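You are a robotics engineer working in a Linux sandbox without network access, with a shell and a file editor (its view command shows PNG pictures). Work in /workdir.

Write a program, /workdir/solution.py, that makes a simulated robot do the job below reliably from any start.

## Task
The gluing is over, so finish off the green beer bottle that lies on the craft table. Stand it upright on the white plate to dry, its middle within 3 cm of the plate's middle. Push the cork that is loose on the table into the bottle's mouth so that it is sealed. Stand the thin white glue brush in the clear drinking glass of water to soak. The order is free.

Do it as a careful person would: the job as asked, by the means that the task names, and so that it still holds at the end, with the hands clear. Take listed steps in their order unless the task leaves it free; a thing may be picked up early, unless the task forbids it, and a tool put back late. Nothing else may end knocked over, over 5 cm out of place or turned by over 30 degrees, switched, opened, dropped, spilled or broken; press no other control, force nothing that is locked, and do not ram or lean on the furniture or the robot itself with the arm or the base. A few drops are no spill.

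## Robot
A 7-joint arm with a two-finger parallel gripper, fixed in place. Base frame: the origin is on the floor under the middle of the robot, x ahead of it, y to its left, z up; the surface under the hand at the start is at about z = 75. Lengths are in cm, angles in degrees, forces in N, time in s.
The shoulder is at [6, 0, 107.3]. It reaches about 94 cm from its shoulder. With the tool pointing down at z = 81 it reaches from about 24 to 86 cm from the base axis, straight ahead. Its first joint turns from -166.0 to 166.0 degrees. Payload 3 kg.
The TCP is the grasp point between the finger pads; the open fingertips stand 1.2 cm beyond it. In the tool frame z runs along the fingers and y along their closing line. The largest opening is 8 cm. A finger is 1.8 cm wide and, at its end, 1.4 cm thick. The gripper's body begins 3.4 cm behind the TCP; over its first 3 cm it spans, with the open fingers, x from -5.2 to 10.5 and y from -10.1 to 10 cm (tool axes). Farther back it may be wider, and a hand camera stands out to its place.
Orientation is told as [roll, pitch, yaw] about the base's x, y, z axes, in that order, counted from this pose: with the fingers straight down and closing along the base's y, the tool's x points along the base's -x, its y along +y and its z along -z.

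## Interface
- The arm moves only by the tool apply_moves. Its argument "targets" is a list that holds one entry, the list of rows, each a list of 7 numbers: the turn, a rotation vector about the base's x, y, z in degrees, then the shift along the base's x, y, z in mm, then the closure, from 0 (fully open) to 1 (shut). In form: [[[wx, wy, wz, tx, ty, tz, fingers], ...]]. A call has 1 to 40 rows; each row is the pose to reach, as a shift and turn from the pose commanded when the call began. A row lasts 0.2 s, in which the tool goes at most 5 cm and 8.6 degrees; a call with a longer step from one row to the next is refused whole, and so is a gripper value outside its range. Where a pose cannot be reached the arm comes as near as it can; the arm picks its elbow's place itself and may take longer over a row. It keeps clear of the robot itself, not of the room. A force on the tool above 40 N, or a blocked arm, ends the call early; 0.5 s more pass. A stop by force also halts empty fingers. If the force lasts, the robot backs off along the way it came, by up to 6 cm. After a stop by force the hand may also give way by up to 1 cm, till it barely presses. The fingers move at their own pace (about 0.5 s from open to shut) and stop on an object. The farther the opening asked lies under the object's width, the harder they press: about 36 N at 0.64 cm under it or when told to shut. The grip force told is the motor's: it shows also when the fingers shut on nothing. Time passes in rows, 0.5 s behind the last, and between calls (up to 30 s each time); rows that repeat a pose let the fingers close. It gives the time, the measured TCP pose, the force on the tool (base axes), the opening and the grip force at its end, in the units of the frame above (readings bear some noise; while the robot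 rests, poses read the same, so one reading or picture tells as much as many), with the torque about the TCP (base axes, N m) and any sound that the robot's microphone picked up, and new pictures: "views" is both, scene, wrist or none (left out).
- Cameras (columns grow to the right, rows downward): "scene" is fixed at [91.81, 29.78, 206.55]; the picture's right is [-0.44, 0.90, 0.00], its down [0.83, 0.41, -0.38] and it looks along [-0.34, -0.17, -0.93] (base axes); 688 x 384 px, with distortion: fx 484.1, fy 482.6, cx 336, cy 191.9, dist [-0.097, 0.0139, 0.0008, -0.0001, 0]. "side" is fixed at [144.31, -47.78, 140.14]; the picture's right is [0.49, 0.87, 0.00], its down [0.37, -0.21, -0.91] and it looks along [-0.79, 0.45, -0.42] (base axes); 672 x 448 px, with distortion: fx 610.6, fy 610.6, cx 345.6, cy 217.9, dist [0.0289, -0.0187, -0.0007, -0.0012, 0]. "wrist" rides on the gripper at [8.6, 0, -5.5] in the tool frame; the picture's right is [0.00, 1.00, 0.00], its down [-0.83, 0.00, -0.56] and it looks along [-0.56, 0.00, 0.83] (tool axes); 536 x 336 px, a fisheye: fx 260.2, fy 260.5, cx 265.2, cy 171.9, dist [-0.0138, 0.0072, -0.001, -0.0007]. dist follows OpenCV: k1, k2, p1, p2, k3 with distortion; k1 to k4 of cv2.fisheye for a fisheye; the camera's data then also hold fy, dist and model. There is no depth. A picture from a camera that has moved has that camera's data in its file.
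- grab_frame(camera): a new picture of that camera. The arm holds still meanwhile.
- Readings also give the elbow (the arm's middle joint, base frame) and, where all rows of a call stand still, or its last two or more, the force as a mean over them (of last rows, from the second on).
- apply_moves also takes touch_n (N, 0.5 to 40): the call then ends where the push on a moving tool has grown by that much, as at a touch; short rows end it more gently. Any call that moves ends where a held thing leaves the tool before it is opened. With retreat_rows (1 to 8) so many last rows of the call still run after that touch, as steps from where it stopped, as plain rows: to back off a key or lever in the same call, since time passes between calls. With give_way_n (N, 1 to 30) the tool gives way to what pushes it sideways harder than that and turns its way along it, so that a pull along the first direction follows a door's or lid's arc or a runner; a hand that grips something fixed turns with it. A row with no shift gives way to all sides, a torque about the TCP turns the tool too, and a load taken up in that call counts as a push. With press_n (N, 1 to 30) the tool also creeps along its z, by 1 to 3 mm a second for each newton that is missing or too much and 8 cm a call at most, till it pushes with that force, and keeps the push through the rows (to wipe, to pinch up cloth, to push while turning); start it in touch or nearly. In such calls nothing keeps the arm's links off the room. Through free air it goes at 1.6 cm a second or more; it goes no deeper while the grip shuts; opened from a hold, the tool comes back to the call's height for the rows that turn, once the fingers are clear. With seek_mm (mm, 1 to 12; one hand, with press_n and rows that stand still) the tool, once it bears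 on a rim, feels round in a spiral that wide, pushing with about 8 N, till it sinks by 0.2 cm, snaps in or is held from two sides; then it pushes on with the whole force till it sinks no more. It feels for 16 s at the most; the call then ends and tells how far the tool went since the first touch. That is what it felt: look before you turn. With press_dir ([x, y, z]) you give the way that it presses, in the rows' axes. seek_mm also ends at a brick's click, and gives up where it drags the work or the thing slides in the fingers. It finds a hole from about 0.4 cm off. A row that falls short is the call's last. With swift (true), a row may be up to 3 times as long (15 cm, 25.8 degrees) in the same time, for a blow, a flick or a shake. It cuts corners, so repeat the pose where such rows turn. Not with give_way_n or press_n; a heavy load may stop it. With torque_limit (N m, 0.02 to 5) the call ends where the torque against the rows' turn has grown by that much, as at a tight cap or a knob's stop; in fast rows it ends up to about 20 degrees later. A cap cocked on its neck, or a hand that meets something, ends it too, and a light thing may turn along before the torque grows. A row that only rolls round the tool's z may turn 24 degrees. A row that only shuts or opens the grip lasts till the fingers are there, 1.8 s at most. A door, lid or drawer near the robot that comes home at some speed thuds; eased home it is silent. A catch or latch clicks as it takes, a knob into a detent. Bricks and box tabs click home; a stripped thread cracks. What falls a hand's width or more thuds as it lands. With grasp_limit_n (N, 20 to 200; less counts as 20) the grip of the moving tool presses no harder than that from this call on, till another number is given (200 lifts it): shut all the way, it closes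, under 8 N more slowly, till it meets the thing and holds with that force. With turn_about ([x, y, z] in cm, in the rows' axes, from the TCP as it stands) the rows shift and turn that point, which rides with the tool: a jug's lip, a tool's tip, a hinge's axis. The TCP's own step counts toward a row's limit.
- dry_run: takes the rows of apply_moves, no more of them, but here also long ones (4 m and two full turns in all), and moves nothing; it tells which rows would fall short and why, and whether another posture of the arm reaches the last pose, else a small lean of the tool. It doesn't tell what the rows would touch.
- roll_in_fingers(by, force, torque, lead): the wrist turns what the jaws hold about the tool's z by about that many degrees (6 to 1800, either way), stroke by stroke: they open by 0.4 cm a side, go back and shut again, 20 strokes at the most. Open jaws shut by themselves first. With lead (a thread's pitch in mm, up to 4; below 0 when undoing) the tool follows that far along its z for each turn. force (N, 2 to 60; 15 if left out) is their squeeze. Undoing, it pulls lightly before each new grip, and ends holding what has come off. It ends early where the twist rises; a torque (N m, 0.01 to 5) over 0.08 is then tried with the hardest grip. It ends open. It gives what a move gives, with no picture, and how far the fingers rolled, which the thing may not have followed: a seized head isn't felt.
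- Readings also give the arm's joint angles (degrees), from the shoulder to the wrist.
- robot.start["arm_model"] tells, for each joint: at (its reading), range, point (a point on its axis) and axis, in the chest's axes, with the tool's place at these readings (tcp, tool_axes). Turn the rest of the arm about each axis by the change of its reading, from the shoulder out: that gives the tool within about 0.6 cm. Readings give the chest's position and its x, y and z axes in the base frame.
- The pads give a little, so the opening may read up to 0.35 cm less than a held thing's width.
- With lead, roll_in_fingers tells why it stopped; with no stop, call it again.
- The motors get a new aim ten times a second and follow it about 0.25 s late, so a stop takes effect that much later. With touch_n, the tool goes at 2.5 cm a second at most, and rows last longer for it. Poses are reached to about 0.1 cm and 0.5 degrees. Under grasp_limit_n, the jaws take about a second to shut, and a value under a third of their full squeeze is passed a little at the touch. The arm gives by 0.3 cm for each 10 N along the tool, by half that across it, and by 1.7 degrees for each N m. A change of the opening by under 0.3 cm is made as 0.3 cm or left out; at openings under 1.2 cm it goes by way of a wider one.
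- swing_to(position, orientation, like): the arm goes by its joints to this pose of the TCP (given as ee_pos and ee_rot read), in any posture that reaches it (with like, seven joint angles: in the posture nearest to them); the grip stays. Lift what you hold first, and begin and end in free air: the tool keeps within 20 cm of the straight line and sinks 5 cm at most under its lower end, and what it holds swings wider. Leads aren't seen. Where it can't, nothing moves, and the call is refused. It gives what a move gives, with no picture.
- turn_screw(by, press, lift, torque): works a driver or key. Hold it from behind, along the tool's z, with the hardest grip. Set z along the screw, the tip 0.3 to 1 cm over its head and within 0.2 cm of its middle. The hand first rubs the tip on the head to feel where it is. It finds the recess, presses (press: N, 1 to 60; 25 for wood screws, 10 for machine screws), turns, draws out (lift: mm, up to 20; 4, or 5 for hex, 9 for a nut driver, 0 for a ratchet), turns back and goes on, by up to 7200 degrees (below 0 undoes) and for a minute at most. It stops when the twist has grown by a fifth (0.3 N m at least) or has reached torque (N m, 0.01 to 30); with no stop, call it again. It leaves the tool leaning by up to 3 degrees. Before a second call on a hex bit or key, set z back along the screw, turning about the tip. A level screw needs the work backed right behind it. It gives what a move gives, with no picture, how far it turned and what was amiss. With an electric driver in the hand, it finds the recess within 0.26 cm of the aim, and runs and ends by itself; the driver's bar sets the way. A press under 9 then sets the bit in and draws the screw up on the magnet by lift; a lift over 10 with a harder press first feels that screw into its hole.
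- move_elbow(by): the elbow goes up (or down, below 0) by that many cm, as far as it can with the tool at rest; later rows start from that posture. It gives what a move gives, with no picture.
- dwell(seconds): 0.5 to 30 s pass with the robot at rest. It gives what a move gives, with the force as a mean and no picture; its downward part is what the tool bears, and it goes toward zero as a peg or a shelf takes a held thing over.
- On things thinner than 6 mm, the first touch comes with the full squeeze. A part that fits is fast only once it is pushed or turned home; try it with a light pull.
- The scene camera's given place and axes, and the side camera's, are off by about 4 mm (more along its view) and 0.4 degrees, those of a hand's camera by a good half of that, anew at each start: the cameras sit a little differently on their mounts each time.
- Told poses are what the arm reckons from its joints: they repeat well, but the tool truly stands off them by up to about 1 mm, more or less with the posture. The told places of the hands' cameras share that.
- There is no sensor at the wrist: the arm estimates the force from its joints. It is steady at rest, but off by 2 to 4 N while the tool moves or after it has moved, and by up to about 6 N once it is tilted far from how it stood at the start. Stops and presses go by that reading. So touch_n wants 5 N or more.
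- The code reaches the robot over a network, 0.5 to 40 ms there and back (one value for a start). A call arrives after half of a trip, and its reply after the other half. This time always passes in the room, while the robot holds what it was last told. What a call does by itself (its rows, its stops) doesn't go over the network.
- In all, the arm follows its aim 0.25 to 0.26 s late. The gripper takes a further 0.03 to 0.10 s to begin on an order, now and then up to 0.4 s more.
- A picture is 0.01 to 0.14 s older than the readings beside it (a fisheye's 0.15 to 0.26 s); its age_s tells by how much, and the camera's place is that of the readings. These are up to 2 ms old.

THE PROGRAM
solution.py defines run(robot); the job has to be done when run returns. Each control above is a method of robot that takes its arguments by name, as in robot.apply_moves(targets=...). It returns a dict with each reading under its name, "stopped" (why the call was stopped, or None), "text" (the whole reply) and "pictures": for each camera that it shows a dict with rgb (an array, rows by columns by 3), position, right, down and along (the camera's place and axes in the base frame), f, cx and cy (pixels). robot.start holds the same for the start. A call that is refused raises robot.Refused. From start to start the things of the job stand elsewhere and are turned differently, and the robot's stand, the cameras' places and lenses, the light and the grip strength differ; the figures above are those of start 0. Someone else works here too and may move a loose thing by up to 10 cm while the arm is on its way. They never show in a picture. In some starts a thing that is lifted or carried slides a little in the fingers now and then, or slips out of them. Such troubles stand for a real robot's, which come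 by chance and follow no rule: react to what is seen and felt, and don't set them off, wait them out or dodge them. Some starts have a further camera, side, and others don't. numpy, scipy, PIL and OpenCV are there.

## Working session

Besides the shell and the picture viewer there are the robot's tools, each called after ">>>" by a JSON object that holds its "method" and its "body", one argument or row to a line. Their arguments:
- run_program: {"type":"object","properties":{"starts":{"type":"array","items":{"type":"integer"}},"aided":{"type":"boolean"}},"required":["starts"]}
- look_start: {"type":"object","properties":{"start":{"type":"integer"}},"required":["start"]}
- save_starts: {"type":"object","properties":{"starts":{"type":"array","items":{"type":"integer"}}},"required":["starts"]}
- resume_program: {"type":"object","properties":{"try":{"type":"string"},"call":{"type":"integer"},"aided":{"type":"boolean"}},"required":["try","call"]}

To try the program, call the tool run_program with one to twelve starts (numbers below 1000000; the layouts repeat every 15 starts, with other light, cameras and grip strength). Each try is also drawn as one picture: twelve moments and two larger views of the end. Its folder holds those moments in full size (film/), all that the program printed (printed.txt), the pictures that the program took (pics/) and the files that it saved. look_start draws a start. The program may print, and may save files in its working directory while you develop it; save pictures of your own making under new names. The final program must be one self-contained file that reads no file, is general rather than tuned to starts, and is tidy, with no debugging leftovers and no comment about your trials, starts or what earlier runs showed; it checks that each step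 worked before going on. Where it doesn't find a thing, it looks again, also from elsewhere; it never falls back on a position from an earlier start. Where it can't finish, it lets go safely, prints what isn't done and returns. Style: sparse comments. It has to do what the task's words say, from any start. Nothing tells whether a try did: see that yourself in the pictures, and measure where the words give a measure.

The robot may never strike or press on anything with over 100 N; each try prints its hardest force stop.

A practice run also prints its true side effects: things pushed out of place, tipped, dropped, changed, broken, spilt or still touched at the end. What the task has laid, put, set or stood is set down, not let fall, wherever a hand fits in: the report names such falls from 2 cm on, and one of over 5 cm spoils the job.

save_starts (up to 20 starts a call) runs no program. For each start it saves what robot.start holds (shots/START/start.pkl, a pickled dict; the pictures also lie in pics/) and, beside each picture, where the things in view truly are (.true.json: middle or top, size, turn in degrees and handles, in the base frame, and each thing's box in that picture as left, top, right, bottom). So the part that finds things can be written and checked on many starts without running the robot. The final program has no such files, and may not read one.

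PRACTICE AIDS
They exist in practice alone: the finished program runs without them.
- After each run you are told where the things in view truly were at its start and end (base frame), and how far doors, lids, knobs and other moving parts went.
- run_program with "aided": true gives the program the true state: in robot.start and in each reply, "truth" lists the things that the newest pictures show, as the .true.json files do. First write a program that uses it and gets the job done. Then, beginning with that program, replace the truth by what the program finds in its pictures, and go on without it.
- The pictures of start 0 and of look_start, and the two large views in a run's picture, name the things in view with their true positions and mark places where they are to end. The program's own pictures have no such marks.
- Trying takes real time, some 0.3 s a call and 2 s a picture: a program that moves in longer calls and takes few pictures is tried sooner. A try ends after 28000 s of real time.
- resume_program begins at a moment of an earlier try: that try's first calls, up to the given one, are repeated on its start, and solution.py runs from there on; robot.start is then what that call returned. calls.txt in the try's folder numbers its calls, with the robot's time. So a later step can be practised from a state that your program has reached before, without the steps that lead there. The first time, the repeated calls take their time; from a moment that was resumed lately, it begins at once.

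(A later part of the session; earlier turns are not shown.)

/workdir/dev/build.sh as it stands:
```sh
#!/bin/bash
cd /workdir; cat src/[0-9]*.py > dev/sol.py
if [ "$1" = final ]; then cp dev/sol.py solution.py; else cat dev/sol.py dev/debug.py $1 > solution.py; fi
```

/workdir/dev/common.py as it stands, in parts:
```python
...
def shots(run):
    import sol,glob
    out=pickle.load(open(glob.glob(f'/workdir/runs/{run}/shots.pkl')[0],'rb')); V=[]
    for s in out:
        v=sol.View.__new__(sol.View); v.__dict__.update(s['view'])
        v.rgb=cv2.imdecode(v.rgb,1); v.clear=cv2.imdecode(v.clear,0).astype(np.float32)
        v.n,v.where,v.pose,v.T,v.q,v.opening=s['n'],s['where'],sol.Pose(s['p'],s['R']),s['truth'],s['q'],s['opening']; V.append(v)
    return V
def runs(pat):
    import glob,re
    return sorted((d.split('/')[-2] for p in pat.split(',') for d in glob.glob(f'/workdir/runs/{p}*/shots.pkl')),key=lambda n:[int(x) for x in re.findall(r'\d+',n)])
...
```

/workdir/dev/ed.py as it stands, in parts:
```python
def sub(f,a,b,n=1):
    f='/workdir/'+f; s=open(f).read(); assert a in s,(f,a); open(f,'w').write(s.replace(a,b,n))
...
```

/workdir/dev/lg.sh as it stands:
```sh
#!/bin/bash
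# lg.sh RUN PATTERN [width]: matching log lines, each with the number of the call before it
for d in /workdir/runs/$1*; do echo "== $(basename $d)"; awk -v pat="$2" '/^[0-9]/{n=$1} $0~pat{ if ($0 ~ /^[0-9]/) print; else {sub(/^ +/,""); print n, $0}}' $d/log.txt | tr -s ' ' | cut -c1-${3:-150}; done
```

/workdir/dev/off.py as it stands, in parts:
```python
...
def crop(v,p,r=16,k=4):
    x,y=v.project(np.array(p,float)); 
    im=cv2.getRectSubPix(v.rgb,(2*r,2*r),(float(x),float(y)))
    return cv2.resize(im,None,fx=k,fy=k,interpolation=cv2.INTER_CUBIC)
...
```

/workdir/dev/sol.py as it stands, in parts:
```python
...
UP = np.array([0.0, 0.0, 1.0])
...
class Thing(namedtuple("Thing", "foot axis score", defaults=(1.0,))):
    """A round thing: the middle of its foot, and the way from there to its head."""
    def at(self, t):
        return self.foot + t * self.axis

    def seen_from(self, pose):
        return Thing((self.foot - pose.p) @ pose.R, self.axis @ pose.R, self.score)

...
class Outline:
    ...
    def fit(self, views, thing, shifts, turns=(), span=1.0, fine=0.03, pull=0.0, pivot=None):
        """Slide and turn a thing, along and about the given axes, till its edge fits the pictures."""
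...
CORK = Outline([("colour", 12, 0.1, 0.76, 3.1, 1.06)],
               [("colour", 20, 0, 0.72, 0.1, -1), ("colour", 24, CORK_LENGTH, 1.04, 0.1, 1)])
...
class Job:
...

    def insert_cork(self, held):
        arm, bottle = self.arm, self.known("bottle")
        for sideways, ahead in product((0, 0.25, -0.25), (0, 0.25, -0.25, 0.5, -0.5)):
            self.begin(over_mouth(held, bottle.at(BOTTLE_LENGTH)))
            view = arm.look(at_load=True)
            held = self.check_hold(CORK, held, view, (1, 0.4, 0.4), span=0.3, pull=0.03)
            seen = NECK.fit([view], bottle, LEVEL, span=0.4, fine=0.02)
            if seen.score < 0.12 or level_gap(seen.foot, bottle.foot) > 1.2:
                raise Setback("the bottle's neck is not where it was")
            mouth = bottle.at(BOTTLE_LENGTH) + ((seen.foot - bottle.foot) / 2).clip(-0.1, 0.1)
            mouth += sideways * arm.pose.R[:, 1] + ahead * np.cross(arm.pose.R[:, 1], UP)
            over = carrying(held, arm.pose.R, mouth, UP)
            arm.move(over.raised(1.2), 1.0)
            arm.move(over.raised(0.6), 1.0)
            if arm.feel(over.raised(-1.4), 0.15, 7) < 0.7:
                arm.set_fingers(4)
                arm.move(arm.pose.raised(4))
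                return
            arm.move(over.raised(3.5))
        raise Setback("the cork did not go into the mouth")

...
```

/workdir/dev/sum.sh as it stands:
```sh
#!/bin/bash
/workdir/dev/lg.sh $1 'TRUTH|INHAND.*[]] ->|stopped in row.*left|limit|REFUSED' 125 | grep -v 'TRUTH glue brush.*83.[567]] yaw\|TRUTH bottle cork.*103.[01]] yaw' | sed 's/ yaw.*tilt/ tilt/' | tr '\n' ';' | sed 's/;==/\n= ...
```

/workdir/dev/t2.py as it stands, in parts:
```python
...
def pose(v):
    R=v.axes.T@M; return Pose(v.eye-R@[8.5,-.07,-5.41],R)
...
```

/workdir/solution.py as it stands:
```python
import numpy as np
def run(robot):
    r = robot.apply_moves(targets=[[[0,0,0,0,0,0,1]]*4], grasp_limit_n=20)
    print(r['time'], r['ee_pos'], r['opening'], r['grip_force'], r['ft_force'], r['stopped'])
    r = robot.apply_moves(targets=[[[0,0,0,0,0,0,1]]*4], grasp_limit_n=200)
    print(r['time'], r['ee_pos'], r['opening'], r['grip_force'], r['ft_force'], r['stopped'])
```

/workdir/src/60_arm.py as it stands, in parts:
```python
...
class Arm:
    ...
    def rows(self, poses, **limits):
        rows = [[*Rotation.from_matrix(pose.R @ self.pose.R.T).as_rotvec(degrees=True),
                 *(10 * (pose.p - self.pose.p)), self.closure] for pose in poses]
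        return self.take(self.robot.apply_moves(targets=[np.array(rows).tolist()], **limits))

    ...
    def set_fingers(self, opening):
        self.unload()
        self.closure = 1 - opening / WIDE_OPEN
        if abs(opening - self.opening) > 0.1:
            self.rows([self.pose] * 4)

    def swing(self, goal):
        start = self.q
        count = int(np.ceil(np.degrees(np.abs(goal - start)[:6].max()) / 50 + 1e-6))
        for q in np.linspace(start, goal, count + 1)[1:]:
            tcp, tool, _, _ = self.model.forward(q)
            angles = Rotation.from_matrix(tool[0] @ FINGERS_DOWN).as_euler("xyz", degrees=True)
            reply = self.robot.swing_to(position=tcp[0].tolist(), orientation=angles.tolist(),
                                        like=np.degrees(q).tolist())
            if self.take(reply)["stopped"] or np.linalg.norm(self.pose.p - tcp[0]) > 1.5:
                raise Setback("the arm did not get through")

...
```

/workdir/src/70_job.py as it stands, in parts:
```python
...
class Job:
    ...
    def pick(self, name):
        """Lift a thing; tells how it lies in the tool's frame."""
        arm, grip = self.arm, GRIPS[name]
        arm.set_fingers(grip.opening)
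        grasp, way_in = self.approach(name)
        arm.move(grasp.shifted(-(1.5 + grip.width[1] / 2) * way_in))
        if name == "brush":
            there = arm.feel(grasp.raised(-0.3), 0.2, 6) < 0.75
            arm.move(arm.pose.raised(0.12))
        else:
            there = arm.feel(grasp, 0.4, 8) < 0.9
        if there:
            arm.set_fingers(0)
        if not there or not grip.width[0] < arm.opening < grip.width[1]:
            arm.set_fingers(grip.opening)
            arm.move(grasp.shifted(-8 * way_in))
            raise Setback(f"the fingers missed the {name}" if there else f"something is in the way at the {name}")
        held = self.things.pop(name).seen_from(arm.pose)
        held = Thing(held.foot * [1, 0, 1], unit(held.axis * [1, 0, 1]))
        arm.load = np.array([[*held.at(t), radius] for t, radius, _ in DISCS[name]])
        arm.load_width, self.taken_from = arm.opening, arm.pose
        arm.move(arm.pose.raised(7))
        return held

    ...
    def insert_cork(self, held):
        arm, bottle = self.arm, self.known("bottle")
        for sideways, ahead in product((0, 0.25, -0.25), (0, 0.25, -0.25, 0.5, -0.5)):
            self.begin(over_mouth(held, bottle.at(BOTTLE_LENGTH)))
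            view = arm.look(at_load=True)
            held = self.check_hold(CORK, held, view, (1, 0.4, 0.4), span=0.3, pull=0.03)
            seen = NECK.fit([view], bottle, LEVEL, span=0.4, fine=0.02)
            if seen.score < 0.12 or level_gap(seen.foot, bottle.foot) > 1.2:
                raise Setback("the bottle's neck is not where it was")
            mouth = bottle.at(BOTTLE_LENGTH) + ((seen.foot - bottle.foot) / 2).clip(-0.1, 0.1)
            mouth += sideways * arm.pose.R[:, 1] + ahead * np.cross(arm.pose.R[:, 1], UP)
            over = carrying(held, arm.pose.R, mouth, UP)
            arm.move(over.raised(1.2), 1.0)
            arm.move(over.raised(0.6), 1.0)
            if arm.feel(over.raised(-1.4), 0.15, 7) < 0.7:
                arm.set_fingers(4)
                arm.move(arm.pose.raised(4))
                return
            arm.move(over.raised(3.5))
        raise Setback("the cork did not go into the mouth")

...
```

View /workdir/runs/012_start48/film.png

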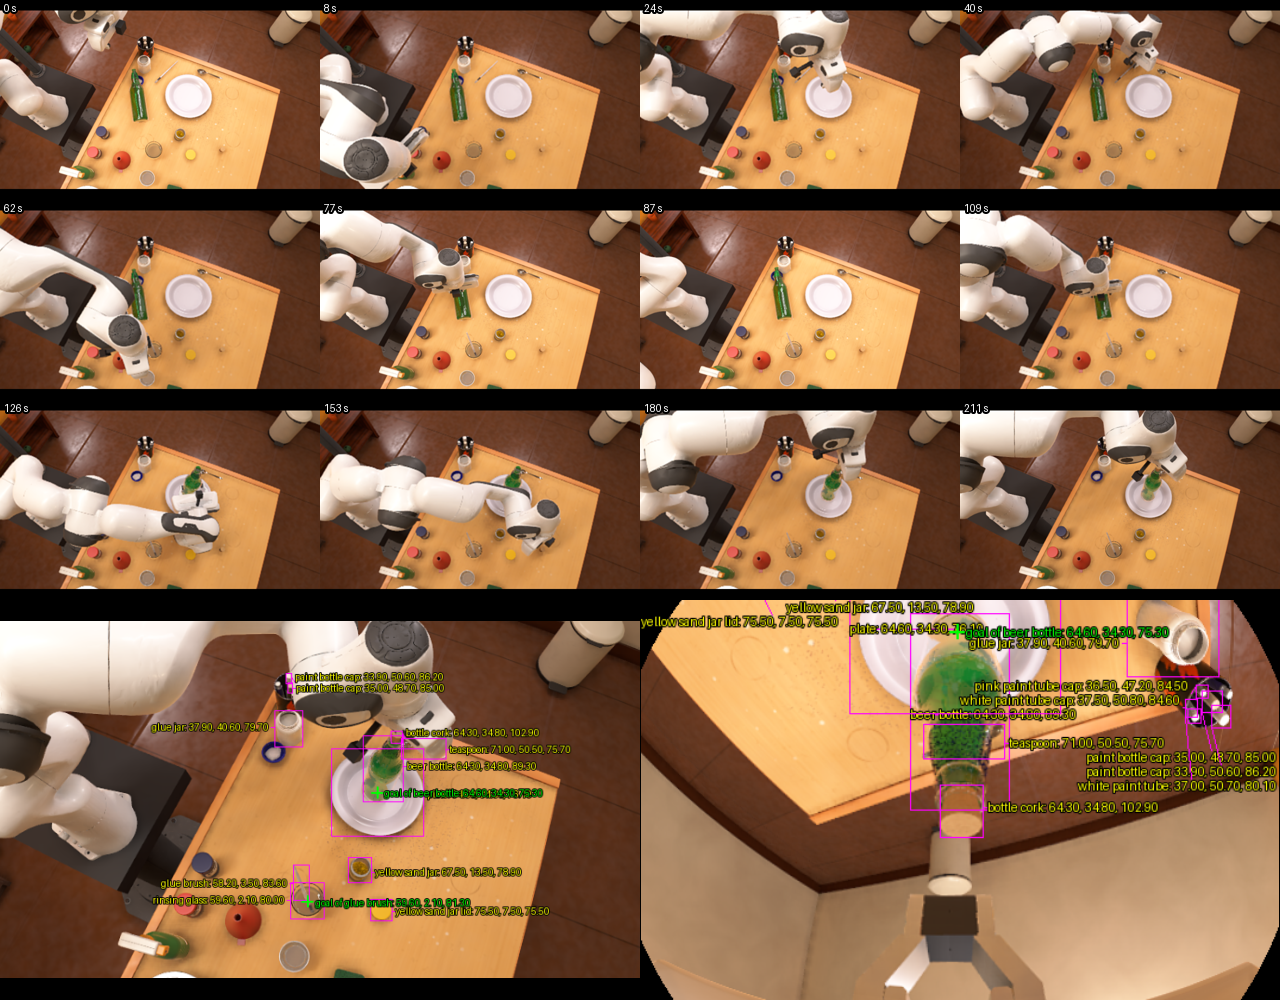

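```bash
cd /workdir; cat dev/off.py dev/ed.py; ls dev
```

```text
import sol, numpy as np
from common import *
from sol import *
np.set_printoptions(precision=2,suppress=True,linewidth=200)
def start_of(run):
    import re,os
    s=int(re.search(r'start(\d+)',run).group(1))
    return load(s if os.path.exists(f'/workdir/shots/{s}/start.pkl') else s%15)
def first_survey(V):
    out=[]
    for v in V:
        if 'survey' not in v.where: break
        out.append(v)
    return out
def boxes(T):
    for n,t in T.items():
        if 'size' in t and 'foot_top_z' in t: yield n,np.array(t['centre']),np.array(t['size']),t['foot_top_z'],t.get('yaw',0)
def crop(v,p,r=16,k=4):
    x,y=v.project(np.array(p,float)); 
    im=cv2.getRectSubPix(v.rgb,(2*r,2*r),(float(x),float(y)))
    return cv2.resize(im,None,fx=k,fy=k,interpolation=cv2.INTER_CUBIC)
def sees(v,p): return v.read('clear',v.project(np.array([p],float)))[0]>.5
def true(V,name):
    for v in V:
        if name in v.T: return np.array(v.T[name]['centre'],float)
def surveys(pat):
    for run in runs(pat):
        V=shots(run); cur=[]
        for v in V+[None]:
            if v is not None and 'survey' in v.where: cur.append(v)
            else:
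                if len(cur)>=10: yield run+':%d'%cur[-1].n,cur[-11:],cur[-1].T
                cur=[]
def allsurveys(pat):
    for s in SURV:
        V,T,K=sviews(s); yield 's%d'%s,[v for v in V if v.cam!='side'],T
    yield from surveys(pat)
class FakeRobot:
    class Refused(Exception): pass
    def __init__(s,start): s.start=start
def arm_at(run,q=None,opening=8):
    a=Arm(FakeRobot(start_of(run) if isinstance(run,str) else load(run)))
    if q is not None: setq(a,q)
    a.opening=opening; return a
def setq(a,q):
    a.q=np.array(q,float); t,R,_,_=a.model.forward(a.q); a.pose=Pose(t[0],R[0])
def held_bottles(pat):
    for run in runs(pat):
        V=shots(run)
        W=[v for v in V if v.where.endswith('stand_bottle') and v.fisheye and 7<v.opening<7.8]
        if W:
            v=W[0]; t=v.T['beer bottle']; c=(np.array(t['centre'])-v.pose.p)@v.pose.R
            yield run,v,c,t['tilt']
def sub(f,a,b,n=1):
    f='/workdir/'+f; s=open(f).read(); assert a in s,(f,a); open(f,'w').write(s.replace(a,b,n))
def cut(f,a,b,new):
    f='/workdir/'+f; s=open(f).read(); i=s.index(a); j=s.index(b,i) if b else len(s); open(f,'w').write(s[:i]+new+s[j:])
base.py
build.sh
cam.py
common.py
debug.py
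e1.py
e2.py
e3.py
e4.py
ed.py
kin.py
lg.sh
mont.py
off.py
seg.sh
sol.py
sol_old.py
sum.sh
t1.py
t10.py
t11.py
t2.py
t3.py
t4.py
t5.py
t6.py
t7.py
t8.py
t9.py
```

```bash
cd /workdir/dev; cat > c1.py <<'E'
from off import *
ims=[]
for pat in ('008_','009_','012_'):
  for run in runs(pat):
    V=shots(run)
    W=[v for v in V if v.where.endswith('insert_cork')]
    for v in W[:3]:
        t=v.T['bottle cork']; c=(np.array(t['centre'])-v.pose.p)@v.pose.R
        print(run.split('/')[-1],v.n,c,t['tilt'],v.opening)
        im=crop(v,t['centre'],56,2).copy()
        cv2.putText(im,run.split('/')[-1][:3]+'_'+run.split('start')[-1]+':%d'%v.n,(2,12),0,.45,(255,255,0),1)
        ims.append(im)
while len(ims)%6: ims.append(0*ims[0])
cv2.imwrite('../view/m.png',np.vstack([np.hstack(ims[i:i+6]) for i in range(0,len(ims),6)])[...,::-1])
E
python c1.py; ../dev/lg.sh 0 'fit CORK score' 130 | grep -v 'turned 0.0 tilt' | tail -60 | tr '\n' ' ' | sed 's/== /\n/g; s/fit CORK score//g'
```

```text
008_start7 92 [0.52 0.03 1.3 ] 1 2.02
008_start13 153 [ 0.25 -0.07  1.36] 1 1.98
009_start5 90 [0.32 0.06 1.37] 0 2.02
009_start6 88 [ 0.23 -0.09  1.39] 1 2.03
009_start8 88 [ 0.16 -0.07  1.48] 3 2.0
009_start9 92 [0.14 0.05 0.99] 2 2.0
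009_start9 98 [ 0.12 -0.03  0.97] 5 2.0
009_start10 91 [ 0.52 -0.02  1.04] 10 1.98
009_start10 97 [ 0.49 -0.05  0.97] 10 1.98
009_start10 103 [ 0.57 -0.1   0.98] 10 1.98
009_start12 93 [0.18 0.08 1.32] 0 1.98
009_start14 89 [0.46 0.   1.18] 2 1.99
012_start45 93 [ 0.23 -0.02  1.33] 1 2.0
012_start46 95 [0.13 0.02 1.35] 2 2.0
012_start46 101 [0.13 0.01 1.32] 14 2.0
012_start46 107 [0.09 0.06 1.25] 9 2.0
012_start47 118 [0.15 0.02 1.12] 4 1.98
012_start48 118 [ 0.15 -0.01  1.27] 2 1.98
012_start49 96 [0.24 0.03 1.28] 1 2.01
012_start52 92 [0.22 0.07 1.26] 1 2.01
012_start56 94 [ 0.17 -0.02  1.32] 1 2.02
012_start58 91 [ 0.3  -0.05  1.45] 1 2.0

007_start3 
007_start4 
007_start5 
007_start7 
007_start8 
008_start10 
008_start11 
008_start13 153  0.68 moved [ 0.16 0.13 -0.06] turned 2.6 tilt 2.7 1 err [ 0. 0.07 -0.06] 
008_start5 
008_start6 
008_start7 92  0.67 moved [ 0.03 0.04 -0.09] turned 2.5 tilt 2.5 1 err [ 0.16 -0.02 -0.15] 
008_start8 
008_start9 
009_start10 91  0.65 moved [ 0.06 0.26 -0.04] turned 1.1 tilt 1.2 10 err [ 0.09 -0.1 -0.28] 97  0.65 moved [-0.05 -0.02 0.04] turned 1.1 tilt 1.0 10 err [ 0.08 -0.1 -0.31] 103  0.64 moved [-0.02 0.05 0.06] turned 0.4 tilt 0.4 10 err [ 0.14 -0.11 -0.22] 109  0.64 moved [0. 0.16 0.09] turned 1.2 tilt 1.1 11 err [ 0.14 0.03 -0.17] 115  0.66 moved [ 0.01 -0.02 -0.01] turned 1.8 tilt 1.9 9 err [ 0.05 0.04 -0.13] 121  0.65 moved [0.03 0.07 0.05] turned 1.9 tilt 1.7 11 err [ 0.08 0.13 -0.13] 
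009_start12 93  0.70 moved [ 0.07 -0.03 -0.06] turned 1.5 tilt 1.5 0 err [-0.02 -0.09 -0.09] 
009_start14 89  0.66 moved [-0.06 -0.1 0.18] turned 1.6 tilt 1.4 2 err [0.15 0.08 0.05] 
009_start5 90  0.71 moved [0.21 0.03 0.03] turned 1.7 tilt 2.0 0 err [ 0.09 -0.02 -0.02] 
009_start6 88  0.68 moved [ 0.03 0.08 -0.1 ] turned 2.5 tilt 2.3 1 err [-0.07 0.07 -0.1 ] 
009_start8 88  0.63 moved [ 0.13 -0.06 0.08] turned 2.0 tilt 1.8 3 err [ 0.02 -0.12 0.06] 
009_start9 92  0.66 moved [0.37 0.14 0.3 ] turned 3.5 tilt 3.3 2 err [ 0.28 0.06 -0.13] 98  0.65 moved [-0.04 -0.03 0.02] turned 0.8 tilt 0.8 5 err [ 0.19 0.12 -0.15] 
010_start6 
011_start6 78  0.80 moved [-0.3 0.21 0.03] turned 7.7 tilt 7.8 1 err [-0.1 0.1 0.04] 84  0.81 moved [-0. -0.02 0.03] turned 0.2 tilt 0.3 8 err [-0.12 0.15 0. ] 
012_start45 93  0.77 moved [ 0.02 -0.02 -0.05] turned 1.3 tilt 1.3 1 err [ 0.04 0.13 -0.02] 
012_start46 95  0.73 moved [-0.52 0.25 0.16] turned 13.8 tilt 13.8 2 err [-0.21 0.12 0.18] 101  0.72 moved [ 0.36 -0.14 -0.05] turned 5.7 tilt 5.6 14 err [-0.01 0.06 0.03] 107  0.74 moved [-0.27 0.13 0.1 ] turned 6.7 tilt 6.6 9 err [-0.12 0.09 0.04] 
012_start47 118  0.73 moved [0.2 0.04 0.2 ] turned 3.1 tilt 2.9 4 err [ 0.06 -0.01 -0.07] 
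012_start48 118  0.71 moved [0.07 0.02 0.16] turned 1.4 tilt 1.4 2 err [-0.01 -0.01 -0.04] 
012_start49 96  0.79 moved [-0.02 0.03 0.04] turned 0.3 tilt 0.3 1 err [-0. 0.01 -0.01] 
012_start52 92  0.69 moved [-0.02 -0.05 0.08] turned 0.9 tilt 0.8 1 err [ 0.04 -0.14 0. ] 
012_start56 94  0.75 moved [-0.05 0.01 0.08] turned 2.0 tilt 1.9 1 err [0.02 0.02 0.02] 
012_start58 91  0.76 moved [-0.01 0.05 0.03] turned 1.7 tilt 1.4 1 err [0.08 0.09 0.05] 
013_start47 
014_start47 
015_start47 awk: fatal: cannot open file `/workdir/runs/002_start0/log.txt' for reading: No such file or directory
awk: fatal: cannot open file `/workdir/runs/003_start0/log.txt' for reading: No such file or directory
awk: fatal: cannot open file `/workdir/runs/004_start0/log.txt' for reading: No such file or directory
awk: fatal: cannot open file `/workdir/runs/005_start30/log.txt' for reading: No such file or directory
awk: fatal: cannot open file `/workdir/runs/005_start32/log.txt' for reading: No such file or directory
awk: fatal: cannot open file `/workdir/runs/005_start34/log.txt' for reading: No such file or directory
awk: fatal: cannot open file `/workdir/runs/005_start35/log.txt' for reading: No such file or directory
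awk: fatal: cannot open file `/workdir/runs/005_start37/log.txt' for reading: No such file or directory
awk: fatal: cannot open file `/workdir/runs/005_start38/log.txt' for reading: No such file or directory
awk: fatal: cannot open file `/workdir/runs/005_start39/log.txt' for reading: No such file or directory
awk: fatal: cannot open file `/workdir/runs/005_start40/log.txt' for reading: No such file or directory
awk: fatal: cannot open file `/workdir/runs/005_start43/log.txt' for reading: No such file or directory
awk: fatal: cannot open file `/workdir/runs/005_start44/log.txt' for reading: No such file or directory
awk: fatal: cannot open file `/workdir/runs/013_start47/log.txt' for reading: No such file or directory
awk: fatal: cannot open file `/workdir/runs/014_start47/log.txt' for reading: No such file or directory
awk: fatal: cannot open file `/workdir/runs/015_start47/log.txt' for reading: No such file or directory
```

View /workdir/view/m.png

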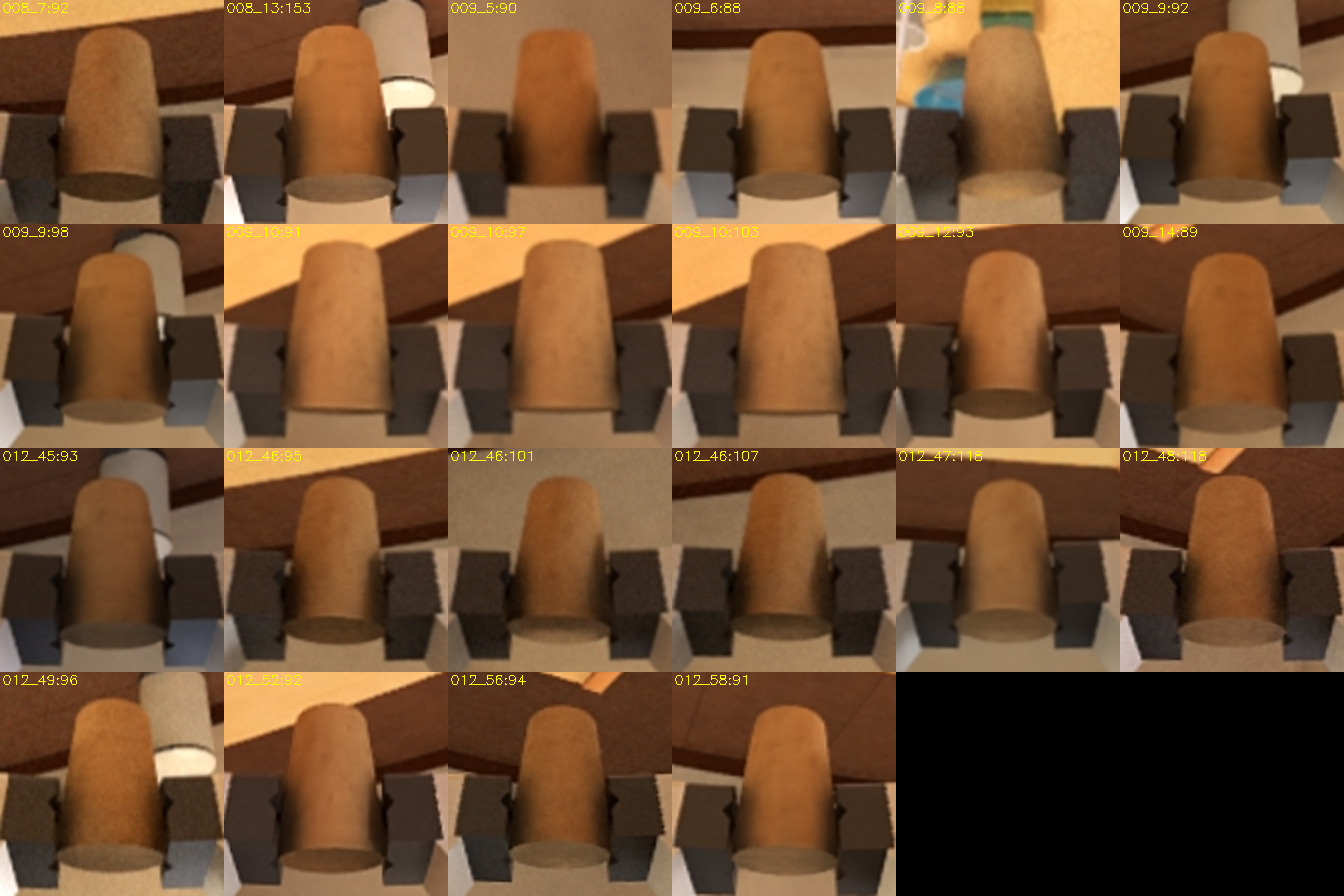

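```bash
cd /workdir/dev; cat > c2.py <<'E'
from off import *
import sys
D=[]
for pat in ('008_','009_','011_','012_'):
  for run in runs(pat):
    V=shots(run)
    W=[v for v in V if v.where.endswith('insert_cork')]
    if W: D.append((run.split('/')[-1],W[0]))
import pickle
rng=np.random.default_rng(1)
def trial(fn):
    E=[]
    for name,v in D:
        t=v.T['bottle cork']; c=np.array(t['centre']); R=v.pose.R
        out=[]
        for k in range(5):
            prior=Thing(c-1.6*UP+rng.normal(size=3)*[.1,.1,.08],UP)
            s=fn(v,prior)
            fwd=np.cross(R[:,1],UP)
            out.append((np.degrees(s.axis@fwd),(s.at(1.6)-c)@fwd,(s.at(1.6)-c)@R[:,1],(s.at(1.6)-c)[2],s.score))
        out=np.array(out); E.append(out)
        print(name,t['tilt'],'tilt',out[:,0].round(0),'fwd',out[:,1],'z %.2f'%out[:,3].mean(),'sc',out[:,4])
    return np.array(E)
def cur(v,thing):
    closing=v.pose.R[:,1]; across=np.cross(closing,thing.axis)
    held=thing.seen_from(v.pose)
    return CORK.fit([v],thing,np.diag((1,.4,.4))@[thing.axis,across,closing],[1.5*closing,.3*across],pivot=-held.foot@held.axis,fine=.02,span=.3,pull=.03)
if __name__=='__main__': trial(cur)
E
python c2.py
```

```text
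008_start7 1 tilt [ 2. -3. -1.  2.  0.] fwd [ 0.08 -0.13 -0.08  0.05 -0.05] z 0.01 sc [0.7  0.68 0.69 0.7  0.7 ]
008_start13 1 tilt [ 0. -1.  1. -2. -0.] fwd [ 0.03 -0.05  0.08 -0.24  0.02] z 0.04 sc [0.69 0.69 0.69 0.69 0.69]
009_start5 0 tilt [-0.  0. -0. -0. -1.] fwd [0.18 0.22 0.01 0.04 0.01] z -0.02 sc [0.73 0.73 0.73 0.73 0.73]
009_start6 1 tilt [ 0.  1.  0. -1. -2.] fwd [ 0.02  0.09  0.05 -0.03 -0.08] z 0.05 sc [0.69 0.69 0.69 0.69 0.69]
009_start8 3 tilt [0. 1. 1. 1. 1.] fwd [-0.03 -0.    0.06  0.04  0.04] z -0.05 sc [0.65 0.65 0.65 0.65 0.65]
009_start9 2 tilt [ 2. -0.  0.  1.  1.] fwd [ 0.11 -0.03 -0.01  0.06 -0.01] z 0.07 sc [0.68 0.67 0.67 0.68 0.67]
009_start10 10 tilt [10.  8. 10. 11. 10.] fwd [-0.22 -0.29 -0.21 -0.2  -0.24] z 0.02 sc [0.66 0.66 0.66 0.66 0.66]
009_start12 0 tilt [1. 2. 1. 0. 1.] fwd [ 0.03  0.13  0.   -0.01  0.03] z -0.09 sc [0.72 0.72 0.72 0.72 0.72]
009_start14 2 tilt [-2. -1. -3. -3. -3.] fwd [ 0.15  0.2  -0.01  0.02  0.02] z 0.08 sc [0.67 0.66 0.66 0.67 0.66]
011_start6 1 tilt [-3. -4. -5. -4. -3.] fwd [0.08 0.07 0.04 0.05 0.08] z 0.03 sc [0.76 0.76 0.76 0.76 0.76]
012_start45 1 tilt [-0.  0.  0.  0.  0.] fwd [0.02 0.06 0.07 0.09 0.02] z 0.01 sc [0.77 0.77 0.77 0.77 0.77]
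012_start46 2 tilt [14. 14.  0. -0.  0.] fwd [-0.22 -0.18 -0.02 -0.08 -0.06] z 0.07 sc [0.73 0.74 0.72 0.72 0.72]
012_start47 4 tilt [-3. 10. -3. 10. 10.] fwd [ 0.12  0.1   0.08 -0.    0.05] z -0.02 sc [0.73 0.72 0.73 0.71 0.72]
012_start48 2 tilt [-1. -1. -0. -1. -0.] fwd [ 0.02 -0.01  0.06  0.02  0.07] z -0.05 sc [0.71 0.72 0.73 0.72 0.73]
012_start49 1 tilt [0. 0. 0. 0. 0.] fwd [ 0.03 -0.01  0.02 -0.   -0.  ] z -0.01 sc [0.79 0.79 0.79 0.79 0.79]
012_start52 1 tilt [ 0. -0.  0.  1.  1.] fwd [ 0.09 -0.02  0.11  0.1   0.09] z 0.02 sc [0.7  0.7  0.69 0.69 0.71]
012_start56 1 tilt [1. 1. 0. 1. 1.] fwd [ 0.01 -0.02 -0.04  0.    0.01] z 0.03 sc [0.75 0.75 0.75 0.75 0.75]
012_start58 1 tilt [0. 1. 1. 0. 0.] fwd [0.05 0.08 0.1  0.06 0.07] z 0.06 sc [0.76 0.76 0.76 0.76 0.76]
```

```bash
cd /workdir/dev; cat > c3.py <<'E'
from c2 import *
import io,contextlib
for pull,span in ((.07,.3),(.12,.3),(.2,.3),(.12,.2)):
    def f(v,thing):
        closing=v.pose.R[:,1]; across=np.cross(closing,thing.axis)
        held=thing.seen_from(v.pose)
        return CORK.fit([v],thing,np.diag((1.5,.4,.4))@[thing.axis,across,closing],[1.5*closing,.3*across],pivot=-held.foot@held.axis,fine=.02,span=span,pull=pull)
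    with contextlib.redirect_stdout(io.StringIO()): E=trial(f)
    print(pull,span)
    for (n,v),e in zip(D,E):
        if np.abs(e[:,0]).max()>3.5 or v.T['bottle cork']['tilt']>5: print('  ',n,v.T['bottle cork']['tilt'],e[:,0].round(0),e[:,1],e[:,4])
    print('  rms',np.sqrt((E[:,:,1:4]**2).mean((0,1))))
E
python c3.py
```

```text
0.07 0.3
   009_start10 10 [ 9.  7.  9. 10.  9.] [-0.21 -0.27 -0.21 -0.16 -0.23] [0.66 0.66 0.66 0.66 0.66]
   011_start6 1 [-2. -4. -5. -4. -3.] [0.11 0.06 0.05 0.02 0.08] [0.76 0.76 0.76 0.76 0.76]
   012_start46 2 [ 1.  0. 13. -0. -0.] [-0.02 -0.03 -0.23 -0.13 -0.09] [0.72 0.71 0.73 0.7  0.7 ]
  rms [0.1  0.05 0.06]
0.12 0.3
   009_start10 10 [6. 9. 9. 6. 6.] [-0.24 -0.18 -0.1  -0.32 -0.29] [0.66 0.66 0.66 0.66 0.66]
   011_start6 1 [-2. -6. -6. -1. -1.] [0.07 0.01 0.01 0.18 0.14] [0.76 0.76 0.76 0.76 0.76]
  rms [0.11 0.05 0.07]
0.2 0.3
   009_start10 10 [5. 6. 8. 8. 6.] [-0.29 -0.24 -0.13 -0.19 -0.24] [0.65 0.66 0.66 0.66 0.66]
   009_start14 2 [-4. -4. -2. -4. -4.] [-0.06 -0.09  0.15 -0.05 -0.04] [0.67 0.66 0.67 0.67 0.66]
   011_start6 1 [-4. -1. -5. -1. -1.] [0.04 0.13 0.   0.13 0.12] [0.76 0.76 0.76 0.76 0.76]
  rms [0.1  0.05 0.06]
0.12 0.2
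   009_start10 10 [ 7.  6. 11. 10. 10.] [-0.23 -0.25 -0.08 -0.06 -0.07] [0.66 0.66 0.66 0.66 0.65]
   009_start14 2 [-3. -3. -3. -3. -4.] [ 0.03 -0.03  0.06 -0.01 -0.05] [0.66 0.66 0.66 0.66 0.66]
   011_start6 1 [-2. -3. -2. -3. -6.] [ 0.08  0.05  0.12  0.08 -0.  ] [0.76 0.76 0.76 0.76 0.76]
   012_start47 4 [-3. -3. -4. -3. -3.] [ 0.14  0.03 -0.12  0.07  0.07] [0.73 0.73 0.73 0.73 0.73]
  rms [0.08 0.05 0.06]
```

```bash
cd /workdir/dev; cat > c3.py <<'E'
from c2 import *
import io,contextlib
for off in ((0,0),(.7,0),(-.7,0),(0,.5),(0,-.5)):
  for sl,pull,span in (((1,.4,.4),.03,.3),((2.5,.5,.5),.12,.2),((2.5,1,.5),.12,.2)):
    def f(v,thing):
        closing=v.pose.R[:,1]; across=np.cross(closing,thing.axis)
        thing=Thing(thing.foot+off[0]*UP+off[1]*across,UP)
        held=thing.seen_from(v.pose)
        return CORK.fit([v],thing,np.diag(sl)@[thing.axis,across,closing],[1.5*closing,.3*across],pivot=-held.foot@held.axis,fine=.02,span=span,pull=pull)
    with contextlib.redirect_stdout(io.StringIO()): E=trial(f)
    tilt=E[:,:,0]-np.array([10*(n=='009_start10') for n,v in D])[:,None]
    tip=E[:,:,1]-1.6*np.radians(tilt)
    print(off,sl,pull,span,'rms',np.sqrt((E[:,:,1:4]**2).mean((0,1))),'tilt %.1f'%np.sqrt((tilt**2).mean()),'bad',(abs(tilt)>7).sum(),'tip %.2f'%np.sqrt((tip**2).mean()),(abs(tip)>.2).mean().round(2))
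E
python c3.py
```

```text
(0, 0) (1, 0.4, 0.4) 0.03 0.3 rms [0.1  0.05 0.06] tilt 3.1 bad 5 tip 0.14 0.13
(0, 0) (2.5, 0.5, 0.5) 0.12 0.2 rms [0.11 0.05 0.06] tilt 1.6 bad 0 tip 0.10 0.04
(0, 0) (2.5, 1, 0.5) 0.12 0.2 rms [0.11 0.05 0.06] tilt 1.7 bad 0 tip 0.10 0.04
(0.7, 0) (1, 0.4, 0.4) 0.03 0.3 rms [0.11 0.05 0.09] tilt 5.7 bad 13 tip 0.23 0.17
(0.7, 0) (2.5, 0.5, 0.5) 0.12 0.2 rms [0.1  0.05 0.08] tilt 3.0 bad 4 tip 0.12 0.07
(0.7, 0) (2.5, 1, 0.5) 0.12 0.2 rms [0.1  0.05 0.08] tilt 2.5 bad 2 tip 0.11 0.06
(-0.7, 0) (1, 0.4, 0.4) 0.03 0.3 rms [0.16 0.05 0.24] tilt 3.8 bad 7 tip 0.23 0.16
(-0.7, 0) (2.5, 0.5, 0.5) 0.12 0.2 rms [0.1  0.05 0.06] tilt 1.5 bad 0 tip 0.09 0.02
(-0.7, 0) (2.5, 1, 0.5) 0.12 0.2 rms [0.1  0.05 0.05] tilt 1.4 bad 0 tip 0.09 0.03
(0, 0.5) (1, 0.4, 0.4) 0.03 0.3 rms [0.33 0.05 0.15] tilt 6.7 bad 15 tip 0.28 0.77
(0, 0.5) (2.5, 0.5, 0.5) 0.12 0.2 rms [0.37 0.05 0.17] tilt 3.1 bad 0 tip 0.30 0.81
(0, 0.5) (2.5, 1, 0.5) 0.12 0.2 rms [0.27 0.05 0.13] tilt 2.5 bad 0 tip 0.22 0.5
(0, -0.5) (1, 0.4, 0.4) 0.03 0.3 rms [0.33 0.05 0.2 ] tilt 5.1 bad 12 tip 0.25 0.63
(0, -0.5) (2.5, 0.5, 0.5) 0.12 0.2 rms [0.38 0.05 0.23] tilt 4.7 bad 7 tip 0.28 0.69
(0, -0.5) (2.5, 1, 0.5) 0.12 0.2 rms [0.28 0.05 0.18] tilt 4.0 bad 3 tip 0.20 0.42
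```

```bash
cd /workdir/dev; python - <<'E'
from ed import *
sub('src/70_job.py','(1, 0.4, 0.4), span=0.3, pull=0.03)','(2.5, 1, 0.5), span=0.2, pull=0.12)')
sub('src/70_job.py','''        if there:
            arm.set_fingers(0)
''','''        if there:
            arm.grip()
''')
sub('src/60_arm.py','''    def swing(self, goal):''','''    def grip(self):
        """Meet the thing gently, then hold it with the full squeeze."""
        self.closure = 1.0
        for limit in (20, 200):
            self.rows([self.pose] * 3, grasp_limit_n=limit)

    def swing(self, goal):''')
E
bash build.sh
```

```text
(no output)
```

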